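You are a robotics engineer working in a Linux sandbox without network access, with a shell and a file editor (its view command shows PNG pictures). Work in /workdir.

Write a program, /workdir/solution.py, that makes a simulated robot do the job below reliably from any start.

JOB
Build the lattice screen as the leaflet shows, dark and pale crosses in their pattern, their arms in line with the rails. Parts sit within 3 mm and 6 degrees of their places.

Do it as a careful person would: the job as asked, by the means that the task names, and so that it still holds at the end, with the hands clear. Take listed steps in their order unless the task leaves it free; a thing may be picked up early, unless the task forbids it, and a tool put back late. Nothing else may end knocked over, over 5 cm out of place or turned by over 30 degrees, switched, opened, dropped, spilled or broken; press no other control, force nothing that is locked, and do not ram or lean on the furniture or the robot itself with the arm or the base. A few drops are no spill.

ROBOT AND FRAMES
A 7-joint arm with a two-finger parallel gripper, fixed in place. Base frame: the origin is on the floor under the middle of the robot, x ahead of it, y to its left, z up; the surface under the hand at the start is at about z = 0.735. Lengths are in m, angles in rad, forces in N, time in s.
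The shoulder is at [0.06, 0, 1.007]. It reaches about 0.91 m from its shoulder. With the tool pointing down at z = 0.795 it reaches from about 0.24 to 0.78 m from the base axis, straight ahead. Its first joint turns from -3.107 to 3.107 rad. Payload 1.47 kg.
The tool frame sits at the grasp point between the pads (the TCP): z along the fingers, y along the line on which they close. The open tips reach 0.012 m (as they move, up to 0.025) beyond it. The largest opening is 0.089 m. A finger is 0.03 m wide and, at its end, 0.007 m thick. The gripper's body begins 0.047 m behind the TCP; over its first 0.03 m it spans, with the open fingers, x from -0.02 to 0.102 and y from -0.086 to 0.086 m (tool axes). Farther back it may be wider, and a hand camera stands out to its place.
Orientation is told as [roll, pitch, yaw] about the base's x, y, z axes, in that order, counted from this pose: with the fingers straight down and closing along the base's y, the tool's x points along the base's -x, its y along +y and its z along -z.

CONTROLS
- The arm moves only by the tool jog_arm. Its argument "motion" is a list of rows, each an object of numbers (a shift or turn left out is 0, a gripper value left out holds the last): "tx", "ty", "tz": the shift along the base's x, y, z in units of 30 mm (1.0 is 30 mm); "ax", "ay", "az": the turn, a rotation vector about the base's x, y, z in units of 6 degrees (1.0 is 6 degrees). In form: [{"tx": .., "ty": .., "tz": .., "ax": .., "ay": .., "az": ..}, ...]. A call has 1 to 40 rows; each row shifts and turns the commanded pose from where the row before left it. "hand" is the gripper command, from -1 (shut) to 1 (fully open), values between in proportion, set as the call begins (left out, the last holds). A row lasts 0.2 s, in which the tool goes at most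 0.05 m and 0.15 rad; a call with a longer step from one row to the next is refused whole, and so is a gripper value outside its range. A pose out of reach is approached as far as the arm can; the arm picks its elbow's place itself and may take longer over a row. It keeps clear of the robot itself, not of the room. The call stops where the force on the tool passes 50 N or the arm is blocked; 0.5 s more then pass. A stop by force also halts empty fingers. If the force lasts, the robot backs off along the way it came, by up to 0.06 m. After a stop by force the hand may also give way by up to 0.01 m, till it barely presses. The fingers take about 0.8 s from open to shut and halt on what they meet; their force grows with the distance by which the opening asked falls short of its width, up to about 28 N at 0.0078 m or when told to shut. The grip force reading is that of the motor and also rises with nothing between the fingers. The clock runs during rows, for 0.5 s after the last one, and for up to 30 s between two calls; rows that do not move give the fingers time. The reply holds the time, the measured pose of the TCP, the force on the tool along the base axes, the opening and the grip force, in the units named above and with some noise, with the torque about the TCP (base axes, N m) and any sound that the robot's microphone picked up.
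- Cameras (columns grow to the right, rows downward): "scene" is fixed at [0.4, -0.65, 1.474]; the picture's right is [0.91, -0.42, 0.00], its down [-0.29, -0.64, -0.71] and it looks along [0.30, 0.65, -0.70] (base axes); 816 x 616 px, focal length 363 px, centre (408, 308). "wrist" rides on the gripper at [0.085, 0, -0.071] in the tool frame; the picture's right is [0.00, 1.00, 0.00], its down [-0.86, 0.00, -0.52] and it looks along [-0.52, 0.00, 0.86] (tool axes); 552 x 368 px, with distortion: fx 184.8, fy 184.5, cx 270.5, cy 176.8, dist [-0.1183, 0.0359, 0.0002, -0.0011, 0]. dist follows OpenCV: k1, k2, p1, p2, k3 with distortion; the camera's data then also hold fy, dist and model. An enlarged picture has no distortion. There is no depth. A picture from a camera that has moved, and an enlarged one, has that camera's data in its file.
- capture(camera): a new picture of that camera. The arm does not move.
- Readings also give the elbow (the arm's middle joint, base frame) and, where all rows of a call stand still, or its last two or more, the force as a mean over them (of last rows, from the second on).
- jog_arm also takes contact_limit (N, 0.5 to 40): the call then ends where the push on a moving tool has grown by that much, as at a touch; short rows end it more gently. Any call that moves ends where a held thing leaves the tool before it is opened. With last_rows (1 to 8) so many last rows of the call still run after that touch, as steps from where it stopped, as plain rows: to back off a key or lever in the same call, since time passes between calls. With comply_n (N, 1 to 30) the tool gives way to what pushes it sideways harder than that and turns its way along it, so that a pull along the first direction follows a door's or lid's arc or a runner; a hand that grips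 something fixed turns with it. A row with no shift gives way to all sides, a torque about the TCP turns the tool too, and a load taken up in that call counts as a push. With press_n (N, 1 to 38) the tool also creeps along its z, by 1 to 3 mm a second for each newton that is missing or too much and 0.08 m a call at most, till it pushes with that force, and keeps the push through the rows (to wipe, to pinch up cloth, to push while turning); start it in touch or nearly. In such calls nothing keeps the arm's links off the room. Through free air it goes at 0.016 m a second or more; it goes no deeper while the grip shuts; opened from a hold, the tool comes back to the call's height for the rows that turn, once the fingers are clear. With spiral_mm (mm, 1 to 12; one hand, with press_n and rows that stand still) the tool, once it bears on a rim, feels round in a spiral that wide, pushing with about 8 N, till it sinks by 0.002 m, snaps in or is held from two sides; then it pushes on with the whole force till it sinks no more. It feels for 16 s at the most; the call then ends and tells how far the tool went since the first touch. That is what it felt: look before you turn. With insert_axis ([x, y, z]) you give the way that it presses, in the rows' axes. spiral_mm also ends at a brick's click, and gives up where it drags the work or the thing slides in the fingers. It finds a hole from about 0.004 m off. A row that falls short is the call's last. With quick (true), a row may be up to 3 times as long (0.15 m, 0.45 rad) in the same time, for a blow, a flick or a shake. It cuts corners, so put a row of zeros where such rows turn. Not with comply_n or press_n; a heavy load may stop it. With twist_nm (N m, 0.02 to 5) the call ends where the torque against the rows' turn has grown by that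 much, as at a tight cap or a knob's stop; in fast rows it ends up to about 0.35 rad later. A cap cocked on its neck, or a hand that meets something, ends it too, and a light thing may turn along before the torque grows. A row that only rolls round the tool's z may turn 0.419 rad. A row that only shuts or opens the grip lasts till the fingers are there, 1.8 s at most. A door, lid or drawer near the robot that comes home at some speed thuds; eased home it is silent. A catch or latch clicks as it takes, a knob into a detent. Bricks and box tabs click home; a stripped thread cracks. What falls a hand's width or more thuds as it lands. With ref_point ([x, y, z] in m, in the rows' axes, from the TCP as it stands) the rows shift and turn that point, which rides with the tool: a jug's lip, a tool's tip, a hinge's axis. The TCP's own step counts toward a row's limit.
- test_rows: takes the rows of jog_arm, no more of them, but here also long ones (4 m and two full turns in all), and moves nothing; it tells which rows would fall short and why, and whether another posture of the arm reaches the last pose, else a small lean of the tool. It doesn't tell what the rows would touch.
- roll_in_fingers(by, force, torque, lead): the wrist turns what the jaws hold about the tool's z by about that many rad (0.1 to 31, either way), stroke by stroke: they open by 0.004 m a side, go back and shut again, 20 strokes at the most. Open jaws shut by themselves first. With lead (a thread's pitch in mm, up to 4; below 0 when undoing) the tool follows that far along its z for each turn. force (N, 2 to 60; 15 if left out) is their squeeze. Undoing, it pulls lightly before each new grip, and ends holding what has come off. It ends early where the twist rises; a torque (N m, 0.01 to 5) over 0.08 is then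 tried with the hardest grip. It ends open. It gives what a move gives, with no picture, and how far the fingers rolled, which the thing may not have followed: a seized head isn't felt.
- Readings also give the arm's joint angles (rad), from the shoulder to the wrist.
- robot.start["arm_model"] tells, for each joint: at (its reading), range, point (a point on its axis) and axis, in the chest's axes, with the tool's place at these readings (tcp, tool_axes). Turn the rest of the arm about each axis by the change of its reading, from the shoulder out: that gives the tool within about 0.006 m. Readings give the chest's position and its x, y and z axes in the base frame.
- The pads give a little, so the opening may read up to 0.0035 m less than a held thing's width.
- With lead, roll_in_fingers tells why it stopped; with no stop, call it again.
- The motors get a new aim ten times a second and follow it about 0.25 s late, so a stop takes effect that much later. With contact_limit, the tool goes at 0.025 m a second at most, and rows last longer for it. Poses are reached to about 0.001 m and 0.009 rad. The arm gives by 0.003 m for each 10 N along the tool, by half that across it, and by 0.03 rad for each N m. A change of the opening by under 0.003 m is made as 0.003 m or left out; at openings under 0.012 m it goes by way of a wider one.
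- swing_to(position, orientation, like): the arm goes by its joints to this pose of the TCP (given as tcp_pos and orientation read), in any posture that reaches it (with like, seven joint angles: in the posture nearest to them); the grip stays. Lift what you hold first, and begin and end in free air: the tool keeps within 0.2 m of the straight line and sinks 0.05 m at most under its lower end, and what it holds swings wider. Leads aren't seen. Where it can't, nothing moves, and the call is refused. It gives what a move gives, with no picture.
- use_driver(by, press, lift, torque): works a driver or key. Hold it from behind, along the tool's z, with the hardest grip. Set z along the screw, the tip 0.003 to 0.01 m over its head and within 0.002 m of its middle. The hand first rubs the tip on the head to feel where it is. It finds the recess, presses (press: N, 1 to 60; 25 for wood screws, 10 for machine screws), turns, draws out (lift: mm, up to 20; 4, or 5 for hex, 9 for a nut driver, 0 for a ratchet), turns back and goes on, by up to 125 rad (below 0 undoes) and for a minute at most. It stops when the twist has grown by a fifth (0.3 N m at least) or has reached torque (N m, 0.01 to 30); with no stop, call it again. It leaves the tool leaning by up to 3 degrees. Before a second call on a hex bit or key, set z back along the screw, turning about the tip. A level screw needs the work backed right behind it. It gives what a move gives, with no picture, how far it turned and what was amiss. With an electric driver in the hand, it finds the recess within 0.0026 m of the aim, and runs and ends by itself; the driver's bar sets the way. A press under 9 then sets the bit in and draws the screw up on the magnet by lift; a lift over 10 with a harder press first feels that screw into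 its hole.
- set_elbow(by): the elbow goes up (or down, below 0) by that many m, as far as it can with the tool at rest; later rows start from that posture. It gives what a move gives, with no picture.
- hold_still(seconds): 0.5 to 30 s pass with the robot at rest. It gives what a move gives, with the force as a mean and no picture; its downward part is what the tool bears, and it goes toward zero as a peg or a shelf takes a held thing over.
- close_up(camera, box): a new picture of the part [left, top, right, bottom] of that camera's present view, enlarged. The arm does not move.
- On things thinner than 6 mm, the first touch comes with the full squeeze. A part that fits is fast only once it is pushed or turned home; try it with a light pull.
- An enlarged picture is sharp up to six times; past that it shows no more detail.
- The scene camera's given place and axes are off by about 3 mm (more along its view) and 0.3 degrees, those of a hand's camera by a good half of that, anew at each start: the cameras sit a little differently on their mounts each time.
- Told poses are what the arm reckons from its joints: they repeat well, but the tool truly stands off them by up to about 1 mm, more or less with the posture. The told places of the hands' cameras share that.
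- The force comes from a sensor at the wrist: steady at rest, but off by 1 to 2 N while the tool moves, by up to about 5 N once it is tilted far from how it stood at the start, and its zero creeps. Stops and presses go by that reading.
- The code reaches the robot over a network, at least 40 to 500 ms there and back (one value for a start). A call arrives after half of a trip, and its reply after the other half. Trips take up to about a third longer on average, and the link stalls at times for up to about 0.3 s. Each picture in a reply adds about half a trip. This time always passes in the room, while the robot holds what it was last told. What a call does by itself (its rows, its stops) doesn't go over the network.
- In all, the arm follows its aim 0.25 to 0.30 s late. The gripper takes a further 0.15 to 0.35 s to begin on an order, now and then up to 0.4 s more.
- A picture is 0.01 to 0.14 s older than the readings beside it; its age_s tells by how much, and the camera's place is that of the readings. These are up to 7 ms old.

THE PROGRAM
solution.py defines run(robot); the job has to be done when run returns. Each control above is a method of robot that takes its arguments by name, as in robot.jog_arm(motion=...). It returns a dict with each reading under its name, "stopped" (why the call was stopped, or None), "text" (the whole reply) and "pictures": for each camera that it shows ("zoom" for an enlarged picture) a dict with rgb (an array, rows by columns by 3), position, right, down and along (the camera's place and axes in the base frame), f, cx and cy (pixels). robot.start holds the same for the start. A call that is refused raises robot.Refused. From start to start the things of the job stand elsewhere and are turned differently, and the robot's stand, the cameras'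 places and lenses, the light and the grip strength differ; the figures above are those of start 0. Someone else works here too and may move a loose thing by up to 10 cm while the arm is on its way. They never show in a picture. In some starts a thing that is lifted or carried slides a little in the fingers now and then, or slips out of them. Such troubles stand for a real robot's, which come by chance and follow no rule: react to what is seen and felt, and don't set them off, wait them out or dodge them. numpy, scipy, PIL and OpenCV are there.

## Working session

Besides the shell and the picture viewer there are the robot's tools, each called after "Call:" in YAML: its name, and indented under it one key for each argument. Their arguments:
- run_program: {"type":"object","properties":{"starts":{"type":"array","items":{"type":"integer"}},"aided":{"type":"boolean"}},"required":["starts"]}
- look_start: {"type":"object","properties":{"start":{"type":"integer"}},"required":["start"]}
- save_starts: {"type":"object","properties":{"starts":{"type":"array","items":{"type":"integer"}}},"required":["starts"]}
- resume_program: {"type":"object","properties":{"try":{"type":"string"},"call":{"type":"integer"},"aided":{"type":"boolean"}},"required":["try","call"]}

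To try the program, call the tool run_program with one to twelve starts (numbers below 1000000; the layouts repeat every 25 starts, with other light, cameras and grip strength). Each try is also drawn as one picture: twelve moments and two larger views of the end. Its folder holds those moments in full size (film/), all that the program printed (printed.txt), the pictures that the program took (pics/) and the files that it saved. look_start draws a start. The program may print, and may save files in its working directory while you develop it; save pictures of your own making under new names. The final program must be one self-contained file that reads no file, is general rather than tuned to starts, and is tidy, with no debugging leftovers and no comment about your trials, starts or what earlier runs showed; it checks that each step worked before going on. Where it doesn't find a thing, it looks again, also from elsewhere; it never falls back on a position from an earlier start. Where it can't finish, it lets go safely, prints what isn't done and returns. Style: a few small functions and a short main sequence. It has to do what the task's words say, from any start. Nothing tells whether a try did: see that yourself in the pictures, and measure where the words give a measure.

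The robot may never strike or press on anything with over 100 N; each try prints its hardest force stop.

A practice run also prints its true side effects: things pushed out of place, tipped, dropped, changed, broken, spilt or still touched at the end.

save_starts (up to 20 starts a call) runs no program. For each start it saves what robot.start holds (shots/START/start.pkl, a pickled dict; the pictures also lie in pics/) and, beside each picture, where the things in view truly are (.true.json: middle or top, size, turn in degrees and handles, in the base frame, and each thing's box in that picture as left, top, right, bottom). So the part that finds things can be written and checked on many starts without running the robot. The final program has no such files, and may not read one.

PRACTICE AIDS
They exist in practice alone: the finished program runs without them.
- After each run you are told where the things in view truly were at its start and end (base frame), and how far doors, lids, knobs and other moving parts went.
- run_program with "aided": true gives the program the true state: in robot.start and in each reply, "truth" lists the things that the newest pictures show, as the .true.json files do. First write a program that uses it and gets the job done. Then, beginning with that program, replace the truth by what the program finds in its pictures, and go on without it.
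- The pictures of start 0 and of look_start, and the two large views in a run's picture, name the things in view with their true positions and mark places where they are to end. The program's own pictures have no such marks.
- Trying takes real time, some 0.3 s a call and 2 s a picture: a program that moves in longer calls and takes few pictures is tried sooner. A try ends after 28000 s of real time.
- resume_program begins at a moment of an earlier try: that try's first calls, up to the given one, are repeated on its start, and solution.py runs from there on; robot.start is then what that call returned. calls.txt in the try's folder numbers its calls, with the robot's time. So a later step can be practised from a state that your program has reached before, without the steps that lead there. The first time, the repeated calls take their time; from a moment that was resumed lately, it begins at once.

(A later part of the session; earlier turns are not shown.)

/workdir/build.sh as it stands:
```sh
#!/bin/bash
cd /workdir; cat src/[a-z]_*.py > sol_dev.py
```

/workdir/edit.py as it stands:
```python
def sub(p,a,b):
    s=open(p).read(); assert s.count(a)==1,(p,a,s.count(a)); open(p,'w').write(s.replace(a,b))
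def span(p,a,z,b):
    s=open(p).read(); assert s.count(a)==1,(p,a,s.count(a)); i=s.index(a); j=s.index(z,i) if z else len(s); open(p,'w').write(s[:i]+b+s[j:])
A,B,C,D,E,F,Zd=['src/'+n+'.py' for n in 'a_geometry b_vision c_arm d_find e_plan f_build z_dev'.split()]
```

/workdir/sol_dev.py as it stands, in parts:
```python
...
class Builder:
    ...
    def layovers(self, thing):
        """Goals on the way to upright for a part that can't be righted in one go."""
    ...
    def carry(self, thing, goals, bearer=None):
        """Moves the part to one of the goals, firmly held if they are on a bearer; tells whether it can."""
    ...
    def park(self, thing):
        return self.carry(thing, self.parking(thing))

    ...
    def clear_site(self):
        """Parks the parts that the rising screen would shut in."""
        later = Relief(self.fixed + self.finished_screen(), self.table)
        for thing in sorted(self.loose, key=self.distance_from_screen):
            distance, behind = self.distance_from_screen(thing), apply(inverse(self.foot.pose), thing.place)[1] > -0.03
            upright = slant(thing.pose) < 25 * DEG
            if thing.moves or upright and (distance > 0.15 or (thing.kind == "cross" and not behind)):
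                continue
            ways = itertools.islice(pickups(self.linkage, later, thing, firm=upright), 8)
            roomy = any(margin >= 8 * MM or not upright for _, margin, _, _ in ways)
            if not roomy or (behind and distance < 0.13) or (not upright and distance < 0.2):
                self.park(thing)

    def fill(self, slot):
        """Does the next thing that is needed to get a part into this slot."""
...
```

```bash
cd /workdir; cat src/a_geometry.py; cat src/c_arm.py
```

```text
"""Builds the lattice screen of the leaflet from the loose parts on the table.

Parts are found by matching their outlines in pictures of the hand camera. Poses
are 4x4 matrices in the robot's base frame; lengths are in metres.
"""
import copy
import functools
import itertools
from contextlib import suppress
from dataclasses import dataclass

import cv2
import numpy as np
from scipy.spatial.transform import Rotation

MM = 0.001
DEG = np.pi / 180
X, Y, Z = np.eye(3)


# ---------------------------------------------------------------- poses

def unit(v):
    return v / (np.linalg.norm(v, axis=-1, keepdims=True) + 1e-12)


def pose(place=(0, 0, 0), turn=(0, 0, 0)):
    """Poses from places and rotation vectors; takes arrays of them as well."""
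    place, turn = np.broadcast_arrays(np.asarray(place, float), np.asarray(turn, float))
    result = np.zeros(place.shape[:-1] + (4, 4))
    matrices = Rotation.from_rotvec(turn.reshape(-1, 3).copy()).as_matrix()
    result[..., :3, :3] = matrices.reshape(place.shape[:-1] + (3, 3))
    result[..., :3, 3] = place
    result[..., 3, 3] = 1
    return result


def frame(place, x, y, z):
    result = np.eye(4)
    result[:3] = np.column_stack([x, y, z, place])
    return result


def inverse(t):
    return np.linalg.inv(t)


def apply(t, points):
    return np.asarray(points) @ t[:3, :3].T + t[:3, 3]


def nudged(t, shift=(0, 0, 0), turn=(0, 0, 0)):
    """The pose shifted, and turned about its own origin, along the outer axes."""
    result = pose(shift, turn) @ np.where(np.arange(4) < 3, t, np.eye(4))
    result[..., :3, 3] += t[..., :3, 3]
    return result


def difference(a, b):
    """Shift and rotation vector that take pose a to pose b."""
    return b[:3, 3] - a[:3, 3], Rotation.from_matrix(b[:3, :3] @ a[:3, :3].T).as_rotvec()


def between(a, b, pace, turning):
    """Evenly spaced poses that lead from a to b, at most pace metres and turning radians apart."""
    shift, turn = difference(a, b)
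    count = int(max(np.linalg.norm(shift) / pace, np.linalg.norm(turn) / turning)) + 1
    shares = np.arange(1, count + 1)[:, None] / count
    return list(nudged(a, shares * shift, shares * turn))


def near(a, b, distance, angle):
    shift, turn = difference(a, b)
    return np.linalg.norm(shift) < distance and np.linalg.norm(turn) < angle


def grid(*axes):
    return np.stack(np.meshgrid(*axes, indexing="ij"), -1).reshape(-1, len(axes))


def lattice(low, high, step):
    """Points that fill a box from wall to wall, at most step apart."""
    return grid(*(np.linspace(a, b, int(np.ceil((b - a) / step)) + 1) for a, b in zip(low, high)))


def backed(tool, distance):
    return tool @ pose(-distance * Z)


def slant(where):
    """The angle of a pose's z axis from the vertical, up or down."""
    return np.arccos(np.minimum(abs(where[..., 2, 2]), 1))


# ---------------------------------------------------------------- shapes

def line_samples(a, b, face1, face2, sharp, step):
    """Rows of point, tangent, the normals of both faces, and whether it is a crease."""
    count = max(1, round(np.linalg.norm(b - a) / step))
    along = (np.arange(count) + 0.5)[:, None] / count
    rest = np.tile(np.r_[unit(b - a), face1, face2, sharp], (count, 1))
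    return np.hstack([a + along * (b - a), rest])


def marks(ring, face):
    """Samples of a line that is drawn on a face; they show as long as the face does."""
    return [line_samples(a, b, face, 0 * face, 1, 1.5 * MM) for a, b in zip(ring, ring[1:])]


class Lathe:
    """A turned body; its profile lists (height, radius) in mm from bottom to top."""

    def __init__(self, profile, place=np.eye(4), facets=36):
        self.place = place
        self.height, self.radius = np.array(profile, float).T * MM
        z = np.r_[self.height[0], self.height, self.height[-1]]
        r = np.r_[0, self.radius, 0]
        slopes = unit(np.c_[np.diff(z), -np.diff(r)])
        half = np.pi / facets
        rows = []
        for angle in np.arange(facets) * 2 * half:
            before, out, middle, after = (np.array([np.cos(a), np.sin(a), 0]) for a in
                                          (angle - half, angle, angle + half, angle + 2 * half))
            for i in range(1, len(z) - 1):
                below, above = (s[0] * middle + s[1] * Z for s in slopes[i - 1:i + 1])
                rows.append(line_samples(r[i] * out + z[i] * Z, r[i] * after + z[i] * Z,
                                         below, above, below @ above < 0.8, 2 * MM))
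                if i < len(z) - 2 and slopes[i, 0] > 0.1:
                    rows.append(line_samples(r[i] * out + z[i] * Z, r[i + 1] * out + z[i + 1] * Z,
                                             slopes[i, 0] * before + slopes[i, 1] * Z, above, 0, MM))
        self.edges = np.vstack(rows)

    def contains(self, p):
        radius = np.interp(p[..., 2], self.height, self.radius, left=0, right=0)
        return np.hypot(p[..., 0], p[..., 1]) < radius - 0.25 * MM


class Slab:
    """A board with a flat bottom, holes and an inlay; top and inlay list (x, height) in mm."""

    def __init__(self, top, bottom, thickness, holes=(), bore=8.5, inlay=()):
        self.place = np.eye(4)
        self.x, self.top = np.array(top, float).T * MM
        self.bottom, self.half = bottom * MM, thickness * MM / 2
        corners = np.c_[np.r_[self.x[0], self.x, self.x[-1]], np.zeros(len(self.x) + 2),
                        np.r_[self.bottom, self.top, self.bottom]]
        following = np.roll(corners, -1, axis=0)
        normals = np.cross(unit(following - corners), Y)
        rows = []
        for i, (a, b) in enumerate(zip(corners, following)):
            rows.append(line_samples(a - self.half * Y, a + self.half * Y, normals[i - 1], normals[i],
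                                     normals[i - 1] @ normals[i] < 0.8, 2 * MM))
            for side in (-Y, Y):
                rows.append(line_samples(a + self.half * side, b + self.half * side,
                                         normals[i], side, 1, 2 * MM))
        angles = np.linspace(0, 2 * np.pi, 25)
        rim = np.c_[np.cos(angles), np.sin(angles), 0 * angles] * bore * MM / 2
        for x, (z, face) in itertools.product(holes, ((self.top[0], Z), (self.bottom, -Z))):
            rows += marks(rim + (x * MM, 0, z), face)
        for side in (-1, 1):    # with so short a normal, the inlay doesn't count at grazing sights
            rows += marks(np.array([(x * MM, side * self.half, z * MM) for x, z in inlay]), 0.03 * side * Y)
        self.edges = np.vstack(rows)

    def contains(self, p):
        top = np.interp(p[..., 0], self.x, self.top, left=-1, right=-1)
        skin = 0.25 * MM
        return ((abs(p[..., 1]) < self.half - skin) & (abs(p[..., 0]) < self.x[-1] - skin)
                & (p[..., 2] > self.bottom + skin) & (p[..., 2] < top - skin))


class Shape:
    """A rigid part made of lathes and slabs, with the edges that a camera can see of it."""

    SIGHTS = unit(np.random.default_rng(0).normal(size=(700, 3)))
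    SAMPLES = 72

    def __init__(self, *bodies):
        self.bodies = [(body, inverse(body.place)) for body in bodies]
        rows = []
        for body in bodies:
            edges = body.edges.copy()
            edges[:, :12] = (edges[:, :12].reshape(-1, 4, 3) @ body.place[:3, :3].T).reshape(-1, 12)
            edges[:, :3] += body.place[:3, 3]
            rows.append(edges)
        edges = np.vstack(rows)
        self.edges = edges[~self.contains(edges[:, :3])]
        self.size = np.linalg.norm(self.edges[:, :3], axis=1).max()
        self.low, self.high = self.edges[:, :3].min(axis=0), self.edges[:, :3].max(axis=0)
        points = lattice(self.low + 0.3 * MM, self.high - 0.3 * MM, 3 * MM)
        self.filling = points[self.contains(points)]
        cells = np.round(self.edges[:, :3] / (1.5 * MM))
        self.skin = self.edges[np.unique(cells, axis=0, return_index=True)[1], :3]
        self.points = np.vstack([self.filling, self.skin])
        self.sketches = np.full((len(self.SIGHTS), self.SAMPLES, 6), np.nan, np.float32)

    def contains(self, points):
        return np.any([body.contains(apply(back, points)) for body, back in self.bodies], axis=0)

    def outline(self, eye, creases=True):
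        """Points and tangents of the edges in sight of the eye, in the part's frame."""
        sight = unit(eye - self.edges[:, :3])
        first, second = (np.einsum("ij,ij->i", self.edges[:, k:k + 3], sight) > 0.01 for k in (6, 9))
        shown = (first != second) | (first & second & (self.edges[:, 12] > 0) & creases)
        edges, sight = self.edges[shown], sight[shown]
        steps = np.r_[1:12:1.0, 12:40:2.0, 40:80:4.0] * MM
        hidden = self.contains(edges[:, None, :3] + sight[:, None] * steps[:, None]).any(axis=1)
        return edges[~hidden, :6]

    def sketch(self, sights):
        """A few outline samples for each direction of sight, worked out when first needed."""
        nearest = np.argmax(sights @ self.SIGHTS.T, axis=1)
        for i in np.unique(nearest[np.isnan(self.sketches[nearest, 0, 0])]):
            edges = self.outline(self.SIGHTS[i] * 0.3, creases=False)
            self.sketches[i] = edges[np.random.default_rng(i).permutation(len(edges))[
                np.arange(self.SAMPLES) % len(edges)]]
        return self.sketches[nearest]


def bar(length, width, height, holes=(), bore=8.5, lift=0):
    top = [(-length / 2, height / 2 + lift), (length / 2, height / 2 + lift)]
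    return Slab(top, lift - height / 2, width, holes, bore)


def mirrored(half):
    return [(-a, b) for a, b in reversed(half) if a] + list(half)


def peg(foot):
    return [(foot, 2.6), (foot + 2, 3.95), (foot + 8, 3.95)]


SPINDLE = [(0, 10.15), (3.6, 9.8), (7.8, 7.7), (11, 4.05), (15.5, 6.9), (20, 4.35), (23, 8), (26, 8),
           (26.001, 3.95), (32, 3.95), (34, 2.6)]
ARMS = [(9, 4), (12, 2.9), (17, 5.7), (21.5, 2.9), (24, 3.9)]
GABLE = [(0, 24), (12.5, 16.2), (27.6, 9.7), (41.5, 3.2), (50, -6.2)]
STAR = [(r * np.cos(k * np.pi / 8), 2 + r * np.sin(k * np.pi / 8)) for k, r in zip(range(17), [11.3, 8.7] * 9)]
BUD = [(-13.999, 9), (-11, 9), (-7.5, 4.2), (-2.5, 8.8), (0, 9.5), (6, 10.15), (9, 8.95), (15.5, 4.7), (22, 1.5)]
HOLES = {"rail": (-75, -25, 25, 75), "rack": (-80, 0, 80), "long rack": (-95, -25, 25, 95)}
SHAPES = {
    "cross": Shape(Lathe(mirrored(SPINDLE)), Lathe(mirrored(ARMS), pose(turn=90 * DEG * Y))),
    "arms": Shape(*(Lathe(ARMS, pose(turn=side * 90 * DEG * Y)) for side in (-1, 1))),
    "finial": Shape(Lathe(peg(-22) + BUD)),
    "crest": Shape(Slab(mirrored(GABLE), -16, 14, inlay=STAR),
                   *(Lathe(peg(-24), pose((x * MM, 0, 0))) for x in (-25, 25))),
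    "rail": Shape(bar(200, 26, 18, HOLES["rail"])),
    "rack": Shape(bar(200, 24, 12, HOLES["rack"], 9.5)),
    "long rack": Shape(bar(220, 24, 12, HOLES["long rack"], 9.5)),
    "foot": Shape(bar(248, 88.5, 15, lift=-16.5), bar(200, 26, 18, HOLES["rail"])),
    "mat": Shape(bar(770, 545, 2, lift=-1)),
    "leaflet": Shape(bar(424, 300, 4)),
}


# ---------------------------------------------------------------- hand

DOWN = frame((0, 0, 0), -X, Y, -Z)
WRIST_CAMERA = frame((0.085, 0, -0.071), Y, (-0.856, 0, -0.517), (-0.517, 0, 0.856))


def fingertip(gap):
    """How far the fingers reach beyond the grasp point at this opening."""
    return np.sqrt(0.055 ** 2 - (gap / 2 - 0.009) ** 2) - 0.030


def hand_boxes(gap):
    """Boxes that enclose the hand, as low and high bounds along the tool's axes."""
    g, t = gap / 2 / MM, fingertip(gap) / MM
    finger = [(-15, 15, g, g + 7, t - 14, t), (-15, 15, g, g + 12, t - 40, t - 12),
              (-12, 12, g, g + 22, t - 52, t - 34), (-12, 12, g, g + 35, t - 72, t - 48),
              (-12, 12, 30, max(g + 42, 72), -100, -47)]
    other = [(x0, x1, -y1, -y0, z0, z1) for x0, x1, y0, y1, z0, z1 in finger]
    body = [(-24, 24, -56, 56, -90, -47), (-42, 42, -52, 52, -190, -85), (-62, -30, -25, 25, -150, -85)]
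    camera = [(68, 104, -16, 16, -100, -60), (30, 85, -7, 7, -135, -80)]
    return np.reshape(finger + other + body + camera, (-1, 3, 2)) * MM


@functools.cache
def hand_points(gap):
    """Points on the walls of the hand's boxes, closer together on the fingers."""
    walls = []
    for box in hand_boxes(gap):
        points = lattice(*box.T, 6 * MM if box[2, 1] > -30 * MM else 11 * MM)
        walls.append(points[np.isclose(points[..., None], box).any(axis=(1, 2))])
    return np.vstack(walls)


# ---------------------------------------------------------------- arm

class Linkage:
    """The arm's kinematics, with the elbow up, the wrist bent down and as little swivel as may be."""

    MAST = (-0.115, 0.164)      # the upright pole on the robot's pedestal

    def __init__(self, start):
        model = start["arm_model"]
        chest = frame(start["chest position"], *start["chest axes"])
        self.at, self.range = np.array(model["at"]), np.array(model["range"])
        self.points = apply(chest, model["point"])
        self.axes = unit(np.array(model["axis"]) @ chest[:3, :3].T)
        self.tool = chest @ frame(model["tcp"], *model["tool_axes"])
        self.shoulder = self.points[0]

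    def forward(self, angles):
        """Tool poses, and the points and axes of the joints, for rows of joint angles."""
        link, points, axes = pose(np.zeros((len(angles), 3))), [], []
        for point, axis, turn in zip(self.points, self.axes, (angles - self.at).T):
            points.append(link[:, :3, :3] @ point + link[:, :3, 3])
            axes.append(link[:, :3, :3] @ axis)
            link = link @ pose(point, turn[:, None] * axis) @ pose(-point)
        return link @ self.tool, np.stack(points, 1), np.stack(axes, 1)

    def solve(self, tools):
        """Joint angles for tool poses, and whether each lies well within reach."""
        place = tools[:, :3, 3] - 0.2 * tools[:, :3, 2] - self.shoulder
        azimuth = np.arctan2(place[:, 1], place[:, 0])
        angles = np.tile([0, 0.3, 0, 1.6, 0, 1.3, 0], (len(tools), 1))
        angles[:, 0] = azimuth
        angles[:, 6] = azimuth - np.arctan2(tools[:, 1, 0] + tools[:, 0, 1], tools[:, 0, 0] - tools[:, 1, 1])
        ease = np.array([0, 0, 2e-5, 0, 4e-6, 0, 0])
        for _ in range(14):
            reached, points, axes = self.forward(angles)
            turn = Rotation.from_matrix(tools[:, :3, :3] @ reached[:, :3, :3].transpose(0, 2, 1))
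            error = np.c_[tools[:, :3, 3] - reached[:, :3, 3], 0.3 * turn.as_rotvec()]
            slopes = np.dstack([np.cross(axes, reached[:, None, :3, 3] - points), 0.3 * axes])
            step = np.linalg.solve(slopes @ slopes.transpose(0, 2, 1) + np.diag(ease + 1e-5),
                                   slopes @ error[..., None] - (ease * angles)[..., None])[..., 0]
            angles += step / np.maximum(1, abs(step).max(axis=1, keepdims=True) / 0.5)
            angles[:, 3] = np.maximum(angles[:, 3], 0.45)
        angles[:, 6] = (angles[:, 6] + np.pi) % (2 * np.pi) - np.pi
        within = (angles > self.range[:, 0] + 0.06) & (angles < self.range[:, 1] - 0.06)
        within[:, [2, 4]] &= abs(angles[:, [2, 4]]) < (0.7, 2)
        within[:, 5] &= angles[:, 5] > 0.1
        links = np.linspace(points[:, [0, 3]], points[:, [3, 5]], 20)
        clear = (np.linalg.norm(links[..., :2] - self.MAST, axis=-1) > (0.138, 0.125)).all(axis=(0, 2))
        return angles, within.all(axis=1) & clear & (np.linalg.norm(error, axis=1) < MM)


def portions(poses, most):
    return np.array_split(np.array(poses), -(-len(poses) // most))


class Mishap(Exception):
    """Something is not as it was thought to be; the robot has to look again."""


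class Arm:
    """Moves the robot and takes pictures with its hand camera."""

    def __init__(self, robot):
        self.robot, self.linkage = robot, Linkage(robot.start)
        self.read(robot.start)
        self.aim = self.tool

    def read(self, reply):
        self.reply, self.gap = reply, reply["finger_gap"]
        turn = Rotation.from_euler("xyz", reply["orientation"]).as_rotvec()
        self.tool = pose(reply["tcp_pos"], turn) @ DOWN
        note("   ", reply["clock"], reply["tcp_pos"], reply["orientation"], "F", reply["force"], "gap", self.gap, "j", reply["joint angles"][2], reply["joint angles"][6], reply["stopped"])

    def follow(self, poses, **options):
        """Goes through the poses, one to a row; tells whether nothing stopped the arm."""
        poses = [step for a, b in zip([self.aim, *poses], poses) for step in between(a, b, 48 * MM, 0.145)]
        for chunk in portions(poses, 40):
            steps = [difference(a, b) for a, b in zip([self.aim, *chunk], chunk)]
            rows = [dict(zip(("tx", "ty", "tz", "ax", "ay", "az"),
                             np.r_[shift / 0.03, turn / (6 * DEG)].tolist())) for shift, turn in steps]
            self.read(self.robot.jog_arm(motion=rows, **options))
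            if self.reply["stopped"]:
                self.aim = self.tool
                return False
            self.aim = chunk[-1]
        return True

    def glide(self, target, pace=20 * MM, rest=1, **options):
        """Goes straight to the target by pace metres a row; tells whether nothing stopped it."""
        return self.follow(between(self.aim, target, pace, 0.1) + [target] * rest, **options)

    def reached(self, target):
        return near(self.tool, target, 2 * MM, 1.2 * DEG)

    def move(self, target, **options):
        """Goes straight to the target through free air, and makes sure that it is there."""
        for _ in range(3):
            if not self.glide(target, **options):
                break
            if self.reached(target):
                return
            self.aim = self.tool
        raise Mishap(f"the arm did not reach its aim: {self.reply['stopped']}")

    def swing(self, target):
        """Goes by the joints to the target, in the posture that the plans count on."""
        turn = Rotation.from_matrix((target @ inverse(DOWN))[:3, :3])
        with suppress(self.robot.Refused):
            self.read(self.robot.swing_to(position=target[:3, 3].tolist(), orientation=turn.as_euler("xyz").tolist(),
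                                          like=self.linkage.solve(target[None])[0][0].tolist()))
            self.aim = target if self.reached(target) else self.tool
            note("swung", (np.concatenate(difference(target, self.tool)) * 1000).round(1))

    def straighten(self, is_free):
        """Undoes the swivel that the elbow takes on in long moves, if the hand's way is free."""
        now = np.array(self.reply["joint angles"])
        (plain,), (possible,) = self.linkage.solve(self.aim[None])
        beside_mast = max(now[0], plain[0]) > 1.6
        if possible and abs(now - plain).max() > (0.1 if beside_mast else 0.4):
            way = self.linkage.forward(np.linspace(now, plain, 30))[0]
            note("swivel", (now - plain).round(2), plain.round(2), round(np.ptp(way[:, :3, 3], axis=0).max(), 3), is_free(way))
            if is_free(way):
                self.swing(self.aim)

    def grip(self, gap):
        hand = float(np.clip(gap / 0.0444 - 1, -1, 1))
        self.follow([self.aim], hand=hand)

    def picture(self, box):
        return View.taken(self.robot.close_up(camera="wrist", box=box)["pictures"]["zoom"], self.gap)

    def picture_of(self, points):
        """An enlarged picture that shows as many of the points as it can."""
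        local = apply(inverse(self.tool @ WRIST_CAMERA), points)
        flat = local[:, :2] / np.maximum(local[:, 2:], 0.02)
        flat /= np.maximum(1, np.linalg.norm(flat, axis=1, keepdims=True) / 1.5)
        square = (flat ** 2).sum(axis=1, keepdims=True)
        pixels = (270.5, 176.8) + 184.7 * flat * (1 - 0.118 * square + 0.036 * square ** 2)
        size = np.array([552, 368])
        half = size / 2 * np.clip(((np.ptp(pixels, axis=0) + 12) / size).max(), 0.17, 0.85)
        middle = np.clip((pixels.min(axis=0) + pixels.max(axis=0)) / 2, half + 1, size - half - 1)
        return self.picture(np.r_[middle - half, middle + half].tolist())
```

```bash
cd /workdir; cat src/b_vision.py src/d_find.py
```

```text
# ---------------------------------------------------------------- pictures

def sample(image, pixels):
    """The image's values at these pixels, zero outside it."""
    flat = pixels.reshape(-1, 2).astype(np.float32)
    padded = np.pad(flat, ((0, -len(flat) % 1024 or 1024), (0, 0))).reshape(-1, 1024, 2)
    values = cv2.remap(image, padded, None, cv2.INTER_LINEAR).reshape(padded.size // 2, -1)
    return values[:len(flat)].reshape(pixels.shape[:-1] + values.shape[1:])


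class View:
    """An undistorted picture of the hand camera with its edge strengths."""

    mount = np.eye(4)       # how the camera truly sits, against its told place

    def __init__(self, rgb, told, f, centre, free):
        """free tells for each pixel how far ahead of the camera the hand blocks the sight."""
        self.told, self.f, self.centre, self.free = told, f, centre, free.astype(np.float32)
        self.rgb = np.round(rgb).astype(np.uint8)
        level = cv2.GaussianBlur(rgb.mean(axis=2), (0, 0), 4)[..., None] + 25
        gx, gy = (cv2.Sobel(rgb, cv2.CV_32F, *d) / (8 * level) for d in ((1, 0), (0, 1)))
        self.tensor = np.dstack([(gx * gx - gy * gy).sum(2), 2 * (gx * gy).sum(2),
                                 (gx * gx + gy * gy).sum(2)])
        self.faint = max(0.015 ** 2, 6 * np.quantile(self.tensor[..., 2], 0.3))
        self.spreads = {}

    @classmethod
    def taken(cls, picture, gap):
        told = frame(picture["position"], picture["right"], picture["down"], picture["along"])
        told[:3, :3] = Rotation.from_matrix(told[:3, :3]).as_matrix()
        f, centre = picture["f"], np.array([picture["cx"], picture["cy"]]) - 0.5
        height, width = picture["rgb"].shape[:2]
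        pixels = grid(np.arange(1.5, height, 4), np.arange(1.5, width, 4))[:, ::-1]
        rays = np.c_[(pixels - centre) / f, np.ones(len(pixels))] @ WRIST_CAMERA[:3, :3].T + 1e-9
        walls = hand_boxes(gap)[:-2] + np.array([-MM, MM]) - WRIST_CAMERA[:3, 3, None]
        hits = walls / rays[:, None, :, None]
        enter, leave = hits.min(axis=3).max(axis=2), hits.max(axis=3).min(axis=2)
        free = np.where((enter < leave) & (enter > 0), enter, 9).min(axis=1).reshape(-1, (width + 2) // 4)
        free = cv2.resize(free, (width, height), interpolation=cv2.INTER_NEAREST)
        free[:3] = free[-3:] = free[:, :3] = free[:, -3:] = 0
        rgb = cv2.GaussianBlur(picture["rgb"].astype(np.float32), (0, 0), 0.8)
        return cls(rgb, told, f, centre, cv2.erode(free, np.ones((3, 3))))

    def plumb(self, height, step):
        """The same sight by a camera that looks straight down, with pixels of step metres there."""
        eye = self.camera[:3, 3]
        upright = frame(eye, X, -Y, -Z)
        f, half = (eye[2] - height) / step, int(1.4 * (eye[2] - height) / step)
        offsets = (grid(*[np.arange(2 * half)] * 2)[:, ::-1] - half).reshape(2 * half, -1, 2)
        pixels = self.project(apply(upright, np.dstack([offsets / f, np.ones(offsets.shape[:2])])))
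        free = sample(self.free, pixels)[..., 0] * (np.linalg.norm(offsets, axis=2) < half)
        x, y, w, h = cv2.boundingRect((free > 1).astype(np.uint8))
        part = np.s_[y:y + h, x:x + w]
        rgb = cv2.remap(np.float32(self.rgb), pixels[part].astype(np.float32), None, cv2.INTER_LINEAR,
                        borderMode=cv2.BORDER_REPLICATE)
        view = View(rgb, upright @ inverse(View.mount), f, half - np.array([x, y]), free[part])
        view.faint = self.faint * (self.f / f) ** 2
        return view

    def behind(self, things):
        """The same view, in which these things block the sight as well."""
        view = copy.copy(self)
        view.spreads = {}
        for thing in things:
            local = apply(inverse(self.camera) @ thing.pose, thing.shape.points)
            pixels = np.round(self.pixels(local)).astype(int)
            shown = ((pixels >= 0) & (pixels < self.free.shape[::-1])).all(axis=1) & (local[:, 2] > 0.02)
            if shown.any():
                depth = np.full_like(self.free, 9)
                np.minimum.at(depth, tuple(pixels[shown].T[::-1]), local[shown, 2].astype(np.float32) + 3 * MM)
                width = 2 * round(1.6 * MM * self.f / np.median(local[shown, 2])) + 1
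                view.free = np.minimum(view.free, cv2.erode(depth, np.ones((width, width))))
        return view

    @property
    def camera(self):
        return self.told @ View.mount

    def pixels(self, local):
        return self.centre + self.f * local[..., :2] / np.maximum(local[..., 2:], 1e-3)

    def project(self, points):
        return self.pixels(apply(inverse(self.camera), points))

    def sees(self, points):
        local = apply(inverse(self.camera), points)
        return sample(self.free, self.pixels(local))[..., 0] > np.maximum(local[..., 2], 0.01)

    def scale(self, point):
        """Pixels to a metre at that point."""
        return self.f / max(apply(inverse(self.camera), point)[2], 0.02)

    def answers(self, slack):
        """For each of eight directions, how clearly such an edge lies within slack pixels."""
        slack = int(np.clip(round(slack), 0, 12))
        if slack not in self.spreads:
            energy, free = self.tensor[..., 2:] + 1e-12, self.free[..., None] > 1
            angles = np.arange(8) * np.pi / 4
            aligned = self.tensor[..., :2] @ np.float32([np.cos(angles), np.sin(angles)]) / energy
            edges = np.maximum(2 * aligned - 1, 0) * energy / (energy + 1.5 * self.faint) * free
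            disc = cv2.getStructuringElement(cv2.MORPH_ELLIPSE, (2 * slack + 1,) * 2)
            spread = cv2.GaussianBlur(cv2.dilate(edges.astype(np.float32), disc), (0, 0), 0.5 + 0.4 * slack)
            spread -= 0.9 * cv2.blur(spread, (9 + 4 * slack,) * 2)
            self.spreads[slack] = (100 * spread * free).astype(np.int8).transpose(2, 0, 1)
        return self.spreads[slack]


def picture_normals(points, tangents):
    """Unit normals in the picture of edges that are given in the camera's frame."""
    along = tangents[..., :2] * points[..., 2:] - points[..., :2] * tangents[..., 2:]
    return unit(np.stack([-along[..., 1], along[..., 0]], -1))


def doubled(normals):
    x, y = normals[..., 0], normals[..., 1]
    return np.stack([x * x - y * y, 2 * x * y], -1)


def match_edges(view, shape, where, reach):
    """Seeks the picture's edge across each outline sample, up to reach metres off.

    Gives the samples in the camera's frame, how each pixel offset changes with its sample's
    place, the offsets found, and their clearness from 0 to 1.
    """
    to_camera = inverse(view.camera) @ where
    edges = shape.outline(inverse(to_camera)[:3, 3])
    points, tangents = apply(to_camera, edges[:, :3]), edges[:, 3:] @ to_camera[:3, :3].T
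    kept = view.sees(apply(where, edges[:, :3])) & (abs((unit(points) * tangents).sum(1)) < 0.97)
    points, tangents = points[kept], tangents[kept]
    normals = picture_normals(points, tangents)
    span = max(reach * view.scale(where[:3, 3]), 2.5)
    steps = np.arange(-np.ceil(span), np.ceil(span) + 0.1, 0.5)
    found = sample(view.tensor, view.pixels(points)[:, None] + normals[:, None] * steps[:, None])
    aligned = (found[..., :2] * doubled(normals)[:, None]).sum(-1)
    strength = np.maximum(aligned - 0.6 * found[..., 2], 0) / 0.4
    peak = (strength[:, 1:-1] >= strength[:, :-2]) & (strength[:, 1:-1] > strength[:, 2:])
    clear = strength[:, 1:-1] / (strength[:, 1:-1] + view.faint) * peak
    best = np.argmax(clear * strength[:, 1:-1] ** 0.1 * np.exp(-(steps[1:-1] / span) ** 2), axis=1)
    rows = np.arange(len(points))
    left, middle, right = (np.sqrt(strength[rows, best + k]) for k in range(3))
    between = np.clip((left - right) / (left - 2 * middle + right - 1e-9) / 2, -0.5, 0.5)
    slopes = np.c_[normals, -(normals * points[:, :2]).sum(1) / points[:, 2]] * view.f / points[:, 2:]
    return points, slopes, steps[best + 1] + between / 2, clear[rows, best]


def edge_equations(view, shape, where, reach):
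    """Weighted equations in a nudge of the part (six unknowns) and of the camera (six more)."""
    points, slopes, offsets, clear = match_edges(view, shape, where, reach)
    scale = view.scale(where[:3, 3])
    outer = slopes @ view.camera[:3, :3].T
    arms = apply(view.camera, points) - where[:3, 3]
    rows = np.hstack([outer, np.cross(arms, outer), -slopes, -np.cross(points, slopes)])
    weights = np.sqrt(clear) / (1 + (offsets / max(reach * scale / 2.5, 0.9)) ** 2) / 3
    agree = clear * np.exp(-(offsets / max(0.4 * MM * scale, 1.0)) ** 2)
    return rows * weights[:, None], offsets * weights, agree


def fit(shape, where, views, shift=20, turn=30, axes=np.eye(4), reaches=(2.5, 2, 1.5, 1, 0.7, 0.7)):
    """Refines a pose on the pictures. Gives it and the share of its outline that they bear out.

    shift (mm) and turn (degrees) tell how far off the given pose may be, along each of the axes.
    """
    start, agree = where, np.zeros(0)
    doubt = np.r_[np.ones(3) * shift * MM, np.ones(3) * turn * DEG]
    trust = np.kron(np.eye(2), axes[:3, :3].T) / doubt[:, None]
    for reach in reaches:
        sets = [edge_equations(view, shape, where, reach * MM) for view in views]
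        rows, offsets, agree = (np.concatenate(column) for column in zip(*sets))
        step = np.linalg.lstsq(np.vstack([rows[:, :6], trust]),
                               np.r_[offsets, trust @ np.concatenate(difference(where, start))],
                               rcond=None)[0]
        where = nudged(where, step[:3], step[3:])
    return where, agree.sum() / max(len(agree), 100)


def calibrate(sightings, reaches=(7, 6, 5, 4, 3, 3, 2, 2, 1.5, 1, 0.7, 0.7)):
    """Fits the camera's mount together with the poses of (shape, pose, views) sightings."""
    poses = [where for _, where, _ in sightings]
    doubt = np.array([3 * MM, 3 * MM, 7 * MM] + [0.4 * DEG] * 3)
    for reach in reaches:
        size = 6 * len(poses) + 6
        normal, right = np.eye(size), np.zeros(size)
        for i, (shape, _, views) in enumerate(sightings):
            at = np.r_[6 * i:6 * i + 6, size - 6:size]
            for view in views:
                rows, offsets, _ = edge_equations(view, shape, poses[i], reach * MM)
                normal[np.ix_(at, at)] += rows.T @ rows / 10
                right[at] += rows.T @ offsets / 10
        normal[-6:, -6:] += np.diag(doubt ** -2.0)
        right[-6:] -= np.concatenate(difference(np.eye(4), View.mount)) / doubt ** 2
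        steps = np.linalg.solve(normal, right).reshape(-1, 2, 3)
        poses = [nudged(where, *step) for where, step in zip(poses, steps)]
        View.mount = View.mount @ pose(*steps[-1])
    return poses


def sketched(view, shape, poses):
    """Pixels and edge directions of the shape's sketch in each of many poses."""
    local = (inverse(view.camera) @ poses).astype(np.float32)
    turns, places = local[:, :3, :3], local[:, None, :3, 3]
    sketch = shape.sketch(unit(-(places @ turns)[:, 0]))
    points = sketch[..., :3] @ turns.transpose(0, 2, 1) + places
    normals = picture_normals(points, sketch[..., 3:] @ turns.transpose(0, 2, 1))
    directions = np.round(np.arctan2(normals[..., 1], normals[..., 0]) * 8 / np.pi).astype(int) % 8
    return np.round(view.pixels(points)).astype(int), directions


def rate(shape, poses, views, slack):
    """How well each of many poses lays the outline on the pictures' edges."""
    total, count = np.zeros(len(poses)), np.zeros(len(poses))
    for view in views:
        pixels, directions = sketched(view, shape, poses)
        x, y = np.clip(pixels, 0, np.array(view.free.shape[::-1]) - 1).transpose(2, 0, 1)
        total += view.answers(slack * view.scale(poses[0, :3, 3]))[directions, y, x].sum(1) / 100
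        count += (view.free[y, x] > 1).sum(1)
    return total / np.maximum(count, 0.6 * Shape.SAMPLES * min(len(views), 2))


def climb(shape, where, views, shift, turn, slacks=(2, 2, 1, 1)):
    """Moves a rough pose uphill by random trials of shrinking spread; gives it and its rating."""
    random = np.random.default_rng(0)
    for round_, slack in enumerate(slacks):
        trials = random.normal(size=(2, 120, 3)) * random.random((2, 120, 1)) * 0.7 ** round_
        trials[:, 0] = 0
        poses = nudged(where, trials[0] * shift, trials[1] * turn)
        ratings = rate(shape, poses, views, slack * MM)
        where = poses[ratings.argmax()]
    return where, ratings.max()


def match(kind, where, views, *doubts):
    """Fits a thing to the pictures, as fit does; a cross's arms are sought all round its spindle."""
    best = fit(SHAPES[kind], where, views, *doubts)
    if kind == "cross":
        angles = np.arange(-90, 90, 3) * DEG
        spins = best[0] @ pose(turn=np.outer(angles, Z))
        spin = rate(SHAPES["arms"], spins, views, MM).argmax()
        if abs(angles[spin]) > 2 * DEG:
            best = max(best, fit(SHAPES[kind], spins[spin], views, *doubts), key=lambda result: result[1])
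    return best


# ---------------------------------------------------------------- finding things

TABLE, MAT = 0.735, 0.744
LYING = pose(turn=90 * DEG * X)


def attitudes(step, tilts=(0,), spins=(0,), span=360):
    """Poses spun about their own z axis, tilted, and then turned about the vertical; in degrees."""
    return np.array([pose(turn=turn * Z) @ pose(turn=tilt * X) @ pose(turn=spin * Z)
                     for turn, tilt, spin in grid(range(0, span, step), tilts, spins) * DEG])


# How things may rest on a flat top, or lean on something: kind, height of the middle in mm, and poses.
RESTS = [("cross", 34, attitudes(22, span=180)), ("cross", 10, attitudes(10, [90], span=180)),
         ("finial", 22, attitudes(360)), ("finial", 10, attitudes(15, [90])),
         ("crest", 24, attitudes(6, span=180)), ("crest", 7, attitudes(8, [90])),
         ("rail", 9, attitudes(3, span=180)), ("rail", 13, attitudes(3, [90], span=180)),
         ("foot", 25, attitudes(3, span=180))]
LEANS = [("cross", 17, attitudes(12, (70, 88), (-35, 0, 35))), ("cross", 28, attitudes(20, (22, 45), (0, 60, 120))),
         ("finial", 16, attitudes(15, (35, 65, 115))), ("crest", 16, attitudes(10, (30, 65, 115, 180))),
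         ("rail", 15, attitudes(3, [30]))]
GUESSES = {"cross": 60, "finial": 30, "crest": 25, "rail": 30, "foot": 8}
SURE = {"cross": 0.26, "finial": 0.34, "crest": 0.45, "rail": 0.58, "foot": 0.25}


def scan(view, rests, wanted):
    """Slides sketches of resting things over one picture; gives (rating, kind, pose) of the best."""
    block, border = 48, 160
    view = view.plumb(MAT + 0.02, MM)
    answers = np.pad(view.answers(2), ((0, 0), (border, border + block), (border, border + block)))
    height, width = np.array(answers.shape[1:]) // 2
    phases = answers[:, :2 * height, :2 * width].reshape(8, height, 2, width, 2).transpose(2, 4, 0, 1, 3)
    windows = np.lib.stride_tricks.sliding_window_view(phases.copy(), (block // 2,) * 2, axis=(3, 4))
    eye, found = view.camera[:3, 3], []
    corners = [(x, y) for x, y in grid(*(np.arange(0, size, block) for size in view.free.shape[::-1]))
               if view.free[y:y + block, x:x + block].max() > 1]
    for kind, lift, leans in rests:
        depth = eye[2] - MAT - lift * MM
        for corner in corners:
            middle = apply(view.camera, np.r_[(np.add(corner, block / 2) - view.centre) / view.f, 1] * depth)
            if not wanted(middle):
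                continue
            pixels, directions = sketched(view, SHAPES[kind], nudged(leans, middle))
            x, y = np.clip(pixels - block // 2 + border, 0,
                           (2 * width - block - 1, 2 * height - block - 1)).transpose(2, 0, 1)
            ratings = windows[y % 2, x % 2, directions, y // 2, x // 2].sum(axis=1, dtype=np.int16)
            k, row, column = np.unravel_index(ratings.argmax(), ratings.shape)
            shift = np.array([2 * column - block / 2, block / 2 - 2 * row, 0]) * depth / view.f
            found.append((ratings.max() / 100 / Shape.SAMPLES, kind, nudged(leans[k], middle + shift), eye))
    return found


@dataclass(eq=False)
class Thing:
    kind: str
    pose: np.ndarray
    support: float = 1.0
    dark: bool = False
    moves: int = 0

    @property
    def shape(self):
        return SHAPES[self.kind]

    @property
    def place(self):
        return self.pose[:3, 3]

    @property
    def points(self):
        return apply(self.pose, self.shape.points)

    @property
    def sureness(self):
        """Above 1 where the pictures bear the thing out."""
        return self.support / SURE[self.kind]

    def overlaps(self, other):
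        if np.linalg.norm(self.place - other.place) > self.shape.size + other.shape.size:
            return False
        inside = other.shape.contains(apply(inverse(other.pose) @ self.pose, self.shape.filling))
        return inside.sum() > 0.12 * min(len(self.shape.filling), len(other.shape.filling))

    def tone(self, views):
        """How bright the thing's middle looks."""
        points = apply(self.pose, lattice(-4 * MM * np.ones(3), 4 * MM * np.ones(3), 2 * MM))
        return np.median([np.median(sample(view.rgb, view.project(points))[:, 1])
                          for view in best_views(views, self.kind, self.pose)])


def best_views(views, kind, where, count=5):
    """The views that show most of the thing, and largest."""
    points = apply(where, SHAPES[kind].skin[::5])
    shares = [view.sees(points).mean() for view in views]
    order = np.argsort([-share ** 2 * view.scale(where[:3, 3]) for share, view in zip(shares, views)])
    return [views[i] for i in order if shares[i] > 0.5][:count]


def settle(kind, where, views):
    """Fits a thing to the pictures; a row of holes may at first be matched one hole off."""
    slides = (0, -50, 50) if kind in ("rail", "foot") else (0,)
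    return max((Thing(kind, *match(kind, where @ pose(slide * MM * X), views)) for slide in slides),
               key=lambda thing: thing.support)


def confirm(kind, where, eye, views):
    """Follows up a guess from one picture in all those that show the place."""
    shape, views = SHAPES[kind], best_views(views, kind, where)
    if not views:
        return Thing(kind, where, 0)
    sight = (where[:3, 3] - eye) / (where[2, 3] - eye[2])
    poses = nudged(where, np.outer(np.arange(-12, 40, 2) * MM, sight))
    where = poses[rate(shape, poses, views, 2 * MM).argmax()]
    thing = settle(kind, climb(shape, where, views, 3 * MM, 7 * MM / shape.size)[0], views)
    if kind in ("cross", "finial") and 0.75 < thing.sureness < 1.3:
        # Its middle may be right while it leans some other way.
        poses = pose(thing.place, Rotation.random(2000, random_state=0).as_rotvec())
        tumbled = settle(kind, poses[rate(shape, poses, views, 2 * MM).argmax()], views)
        return tumbled if tumbled.support > thing.support + 0.02 else thing
    return thing


def search(views, kinds, wanted, known=(), rests=RESTS):
    """The things of these kinds that the pictures show at wanted places besides the known ones, surest first."""
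    rests = [rest for rest in rests if rest[0] in kinds]
    guesses = sorted((guess for view in views for guess in scan(view, rests, wanted)), key=lambda g: -g[0])
    tried, candidates, found = {kind: [] for kind in kinds}, [], []
    for _, kind, where, eye in guesses:
        if len(tried[kind]) == GUESSES[kind] or any(map(Thing(kind, where).overlaps, known)):
            continue
        if not any(np.linalg.norm(other[:2, 3] - where[:2, 3]) < 12 * MM
                   and (abs((other[:3, :3] * where[:3, :3]).sum(axis=0))[[0, 2]] > 0.9).all()
                   for other in tried[kind]):
            tried[kind].append(where)
            candidates.append(confirm(kind, where, eye, views))
    for thing in sorted(candidates, key=lambda thing: -thing.sureness):
        if thing.sureness > 1 and not any(map(thing.overlaps, [*known, *found])):
            found.append(thing)
    return found


def locate_held(thing, tool, view, firm):
    """Fits a held thing to the picture; it may have slid down between the pads, and turned there."""
    turn = (0.7, 3, 0.7) if firm and thing.kind in ("rail", "crest") else 3
    reaches = (3, 2, 1.5, 1, 0.7, 0.7) if firm else (6, 5, 4, 3, 2, 1.5, 1, 0.7, 0.7)
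    stayed = match(thing.kind, thing.pose, [view], 0.6, turn, tool, reaches)
    across = tool[:3, 1]
    trials = grid(np.arange(-4, 21, 4) * MM, np.arange(-15, 16, 5) * DEG)
    slides = nudged(thing.pose, trials[:, :1] * (across * across[2] - Z), trials[:, 1:] * across)
    slid, _ = max((fit(thing.shape, where, [view], (1, 1, 3), turn, tool, reaches) for where in slides),
                  key=lambda result: result[1])
    slid = match(thing.kind, slid, [view], (2, 1, 2), turn, tool, reaches)
    note("held", thing.kind, *[(round(s, 2), (tool[:3, :3].T @ difference(thing.pose, w)[0] / MM).round(1), (tool[:3, :3].T @ difference(thing.pose, w)[1] / DEG).round(1)) for w, s in (stayed, slid)], "SLID" * int(slid[1] > stayed[1] + 0.05))
    return slid if slid[1] > stayed[1] + 0.05 else stayed
```

```bash
cd /workdir; cat t_cov.py sim.py
```

```text
from sim import *
kind,rest,n,seed=sys.argv[1],sys.argv[2],int(sys.argv[3]),int(sys.argv[4]); rmin=float(sys.argv[5]) if len(sys.argv)>5 else 0
rng=np.random.default_rng(seed); bad=0; t0=time.time()
for i in range(n):
    b=Fake(int(rng.choice([0,1,2,6,8]))); b.loose=[]
    k={'finial':16,'crest':15,'cross':int(rng.choice([0,6,11])),'rail':int(rng.choice([4,9,14]))}[kind]
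    rel=b.relief(); R=LYING if rest=='lying' else np.eye(4); skin=apply(R,SHAPES[kind].skin)
    while True:
        u,v,a=rng.uniform(-.5,.5),rng.uniform(-.2,.2),rng.uniform(0,360)
        lev=-0.025 if abs(u)<0.385 else -0.034
        T=b.foot.pose@pose((u,v,lev-skin[:,2].min()),a*DEG*Z)@R; th=Thing(kind,T,1,b.slots[k].dark); r=np.linalg.norm((T[:3,3]-b.linkage.shoulder)[:2])
        P=th.points; h=rel.layers[rel.cells(P)][:,0]-1.5*MM
        if rmin<r<0.83 and (h<P[:,2].min()+1*MM).all(): break
    b.loose=[th]; b.slots=b.slots[:k+1]+[s for s in b.slots[k+1:]]; msg=''
    try:
        b.clear_site()
        for sl in b.slots[:k]: sl.part=Thing(sl.kind,sl.pose)
        b.arm.tool=b.arm.aim=b.polar(0.8,0.4,1.15,-90*DEG)
        for _ in range(6):
            if b.slots[k].part: break
            b.fill(b.slots[k])
    except Mishap as m: msg=str(m)
    if not b.slots[k].part:
        bad+=1; az=np.degrees(np.arctan2(*(T[:3,3]-b.linkage.shoulder)[1::-1])); ax=T[:3,2] if kind in('finial','cross') else T[:3,0]
        print('FAIL k',k,'u %.3f v %.3f a %.0f r %.3f axis-vs-radial %.0f'%(u,v,a,r,(np.degrees(np.arctan2(ax[1],ax[0]))-az+180)%360-180),msg,b.story,flush=True)
print(kind,rest,'bad',bad,'of',n,round(time.time()-t0),'s')
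"""Offline planning harness: kinematic stand-in for the robot, perfect vision."""
import sys, pickle, time, os, numpy as np, cv2
import sol_dev as S
from sol_dev import *
import ut
def layout(s):
    if os.path.exists(f'lay{s}.pkl'): return pickle.load(open(f'lay{s}.pkl','rb'))
    L,_=pickle.load(open(f'found{s}.pkl','rb')); tr=ut.truth(s); out=[]; n={}
    for kind,T,sup in L:
        if kind.endswith('rack') or (kind!='foot' and sup<SURE[kind]): continue
        dark=False
        if kind=='cross':
            t=min(tr,key=lambda t:np.linalg.norm(T[:3,3]-t['centre'])); dark=t['name'].startswith('dark')
        out.append((kind,T,dark))
    return out
class FakeArm(Arm):
    def __init__(self,start):
        self.linkage=Linkage(start); self.tool=self.aim=pose(start['tcp_pos'])@DOWN; self.gap=0.089; self.reply={'stopped':None,'force':[0,0,0]}; self.rows=0
    def follow(self,poses,**o):
        self.tool=self.aim=np.array(poses[-1]); self.rows+=len(poses); return True
    def straighten(self,f): pass
    def grip(self,gap): self.gap=gap or self.width
    def picture_of(self,p): return None
class Fake(Builder):
    def __init__(self,s):
        start=pickle.load(open(f'shots/{s%25}/start.pkl','rb'))
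        Arm0=S.Arm; S.Arm=lambda robot:FakeArm(start); Builder.__init__(self,None); S.Arm=Arm0
        L=layout(s); self.set_foot(L[0][1]); self.slots=leaflet_steps(self.foot); self.story=[]
        for k,T,d in L[1:]:
            t=Thing(k,T,1,d)
            if any(sl.takes(t) for sl in self.missing()): self.loose.append(t)
        self.ground()
    def survey(self): pass
    def refine(self,*a,**k): return True
    def look_at_held(self,*a,**k): self.held.pose=self.arm.tool@self.in_hand
    def lower(self,goal,*a,**k): self.arm.follow([goal@inverse(self.in_hand)]); return True
    def pick(self,thing,where,way):
        self.arm.width=way.width; m=leeway(self.relief(without=thing),where@way.tool,way)
        self.story.append(f"{thing.kind[:3]}{'' if way.firm else '*'}{slant(where@way.tool)/DEG:.0f}/{m*1000:.0f}")
        return Builder.pick(self,thing,where,way)
    def let_go(self,where):
        m=leeway(self.relief(),self.arm.tool,self.grasp)
        self.story[-1]+=f">{'S' if abs(apply(inverse(self.foot.pose),where[:3,3])[:2]).max()<0.08 and where[2,3]>0.79 else 'P'}{slant(self.arm.tool)/DEG:.0f}/{m*1000:.0f}"
        t=self.held; Builder.let_go(self,where)
        if t.kind=='rail' and slant(where)>0.3: t.pose=levelled(nudged(where,(self.mat.place[2]+0.009-where[2,3])*Z),X)
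def top(b,tools=(),px=1100,centre=None,span=1.1):
    im=np.full((px*3//5,px,3),235,np.uint8); I=inverse(b.foot.pose); c=np.array([0,0.05]) if centre is None else apply(I,centre)[:2]
    items=[(t.points,{'mat':(200,210,220),'leaflet':(250,250,250),'rack':(220,200,140),'long rack':(220,200,140),'foot':(150,110,80),'rail':(190,120,70),'crest':(200,60,60),'finial':(60,140,60),'cross':(70,40,20) if t.dark else (240,170,60)}[t.kind]) for t in b.things()]
    items+=[(apply(T,hand_points(g)),(0,0,255)) for T,g in tools]
    for P,col in sorted(items,key=lambda it:it[0][:,2].mean()):
        q=(apply(I,P)[:,:2]-c)*(1,-1)*px/span+(px/2,px*0.3)
        for x,y in np.unique(q.astype(int),axis=0): cv2.circle(im,(int(x),int(y)),0 if col==(0,0,255) else max(1,int(0.0015*px/span)),col,-1)
    return im
if __name__=='__main__':
    for s in eval(sys.argv[1]):
        t=time.time(); b=Fake(s); msg=''
        if len(sys.argv)>2:
            for kind,h in (('crest',0.007),('rail',0.013)):
                th=min((x for x in b.loose if x.kind==kind),key=b.distance_from_screen); b.loose.remove(th)
                g=b.free_places(th,b.mat_places(kind,LYING)); g=[w for _,w in g if b.distance_from_screen(Thing(kind,w))>0.13]; th.pose=g[np.random.default_rng(s).integers(len(g))]; b.loose.append(th)
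        try:
            b.build()
        except Mishap as m: msg=m
        print(s,f'{time.time()-t:.0f}s','open',len(b.open_slots()),msg,'|',*[x for x in b.story if not(x.startswith('cro0/') and '>S0' in x and not x.startswith(('cro0/2>','cro0/4>')))],flush=True)
```

```bash
cd /workdir; cat > /tmp/e1.py <<'EOF'
from edit import *
sub(F,'''            if not roomy or (behind and distance < 0.13) or (not upright and distance < 0.2):
                self.park(thing)
''','''            if not roomy or (behind and distance < 0.13) or (not upright and distance < 0.2):
                if not (self.park(thing) or upright):
                    self.carry(thing, self.layovers(thing))
''')
EOF
python /tmp/e1.py; ./build.sh; (OMP_NUM_THREADS=1 python t_cov.py finial lying 40 2 > a.txt 2>&1 &) ; OMP_NUM_THREADS=1 timeout 560 python t_cov.py cross lying 40 3 > b.txt 2>&1; cat a.txt b.txt
```

```text
cross lying bad 0 of 40 205 s
```

```bash
cd /workdir; sleep 200; cat a.txt
```

```text
FAIL k 16 u 0.238 v 0.189 a 96 r 0.744 axis-vs-radial -69 no finial can be taken []
```

```bash
cd /workdir; sleep 100; cat a.txt; ps aux | grep t_cov | head
```

```text
FAIL k 16 u 0.238 v 0.189 a 96 r 0.744 axis-vs-radial -69 no finial can be taken []
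finial lying bad 1 of 40 462 s
agent     7174  0.0  0.0   4320  2644 ?        S    05:45   0:00 grep t_cov
```

```bash
cd /workdir; (OMP_NUM_THREADS=1 python t_cov.py finial lying 40 1 > a.txt 2>&1 &) ; OMP_NUM_THREADS=1 timeout 570 python sim.py 0,1,2,3,4,5,6,7,8,9,10,11 > b.txt 2>&1; cat a.txt b.txt
```

```text
FAIL k 16 u 0.287 v -0.123 a 289 r 0.560 axis-vs-radial 134 no finial can be taken []
FAIL k 16 u -0.268 v 0.136 a 140 r 0.811 axis-vs-radial -59 no finial can be taken []
FAIL k 16 u -0.112 v 0.117 a 218 r 0.763 axis-vs-radial 26 no finial can be taken []
finial lying bad 3 of 40 470 s
0 42s open 0  | fin0/8>P0/14 cre0/14>P0/14 rai3/8>S0/8 rai1/8>S0/8 cro15/14>S15/14 cro*35/2>P60/22 rai3/8>S0/8 cre0/14>S0/4 fin0/14>S0/8 fin0/14>S0/8
1 45s open 0  | rai2/8>S0/8 rai*2/8>P0/8 rai0/2>S0/8 cro15/4>S15/8 cro1/14>S0/14 rai*17/8>P0/8 rai0/8>S0/8 cre*31/8>P0/14 cre0/14>S0/4 fin4/14>S0/8 fin30/8>S30/8
2 51s open 0  | cre0/8>P0/14 cro*23/4>P60/8 rai1/8>S0/8 rai6/8>S0/8 cro1/14>S0/22 cro*1/8>P0/8 cro*45/4>P45/22 cro*45/4>P45/22 rai1/8>S0/8 cre0/14>S0/4 fin1/14>S0/8 fin15/4>S15/8
3 45s open 0  | fin1/8>P0/14 cro0/22>P0/22 cre0/8>P0/8 rai0/8>S0/8 rai15/4>S15/8 cro15/14>S15/14 cro15/22>S15/14 cro*26/4>P45/22 rai*9/14>P0/8 rai0/8>S0/8 cre0/8>S0/8 fin0/14>S0/8 fin0/14>S0/8
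4 44s open 0  | fin0/14>P0/14 fin0/14>P0/14 cre1/4>P0/8 rai1/8>S0/8 rai0/8>S0/8 cro0/4>S0/22 cro1/14>S0/14 rai*15/8>P15/8 rai0/8>S0/8 cre0/8>S0/8 fin0/14>S0/8 fin0/14>S0/8
5 54s open 0  | fin0/4>P0/14 rai1/8>S0/8 rai1/8>S0/8 cro*0/4>P0/14 cro*45/4>P45/22 cro*60/4>P30/14 cro*15/8>P15/8 cro*45/4>P45/22 rai1/8>S0/8 cre0/8>S0/4 fin0/14>S0/8 fin1/8>S0/8
6 52s open 0  | cro*23/2>P0/4 cro0/4>S0/14 rai1/8>S0/8 cro0/4>S0/14 rai*0/8>P0/8 rai0/8>S0/8 cro*60/4>P30/22 rai*15/8>P0/8 rai0/8>S0/8 cre15/4>S15/4 fin1/8>S0/8 fin30/14>S30/4
7 42s open 0  | fin1/14>P0/14 cro*11/2>P60/22 cro1/14>S0/14 rai1/8>S0/8 cro1/22>S0/22 rai1/8>S0/8 rai*15/8>P15/8 rai0/8>S0/8 cre15/14>S15/4 fin0/14>S0/8 fin2/14>S0/8
8 66s open 0  | cre0/14>P0/14 fin3/8>P0/14 cro1/14>S0/14 rai3/8>S0/8 cro1/14>S0/14 rai*10/8>P0/4 rai0/8>S0/8 cro15/8>S15/14 cro1/14>S0/14 cro*46/4>P30/22 cro*46/2>P45/22 rai*14/8>P0/8 rai0/8>S0/8 cre0/14>S0/4 fin0/14>S0/8 fin*3/4>P1/4 fin*45/2>P45/4 fin0/14>S0/8
9 57s open 0  | cro0/22>P0/22 cre0/4>P0/14 cro1/22>S0/14 rai10/4>S15/8 cro1/14>S0/14 rai*16/8>P0/8 rai0/8>S0/8 rai*9/14>P0/8 rai0/8>S0/8 cre0/14>S0/4 fin1/14>S0/8 fin6/14>S0/8
10 37s open 0  | fin8/8>P0/14 rai2/8>S0/8 cro0/4>S0/14 rai1/8>S0/8 rai2/4>S0/8 cre0/8>S0/8 fin0/14>S0/8 fin*45/4>P45/4 fin0/14>S0/8
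```

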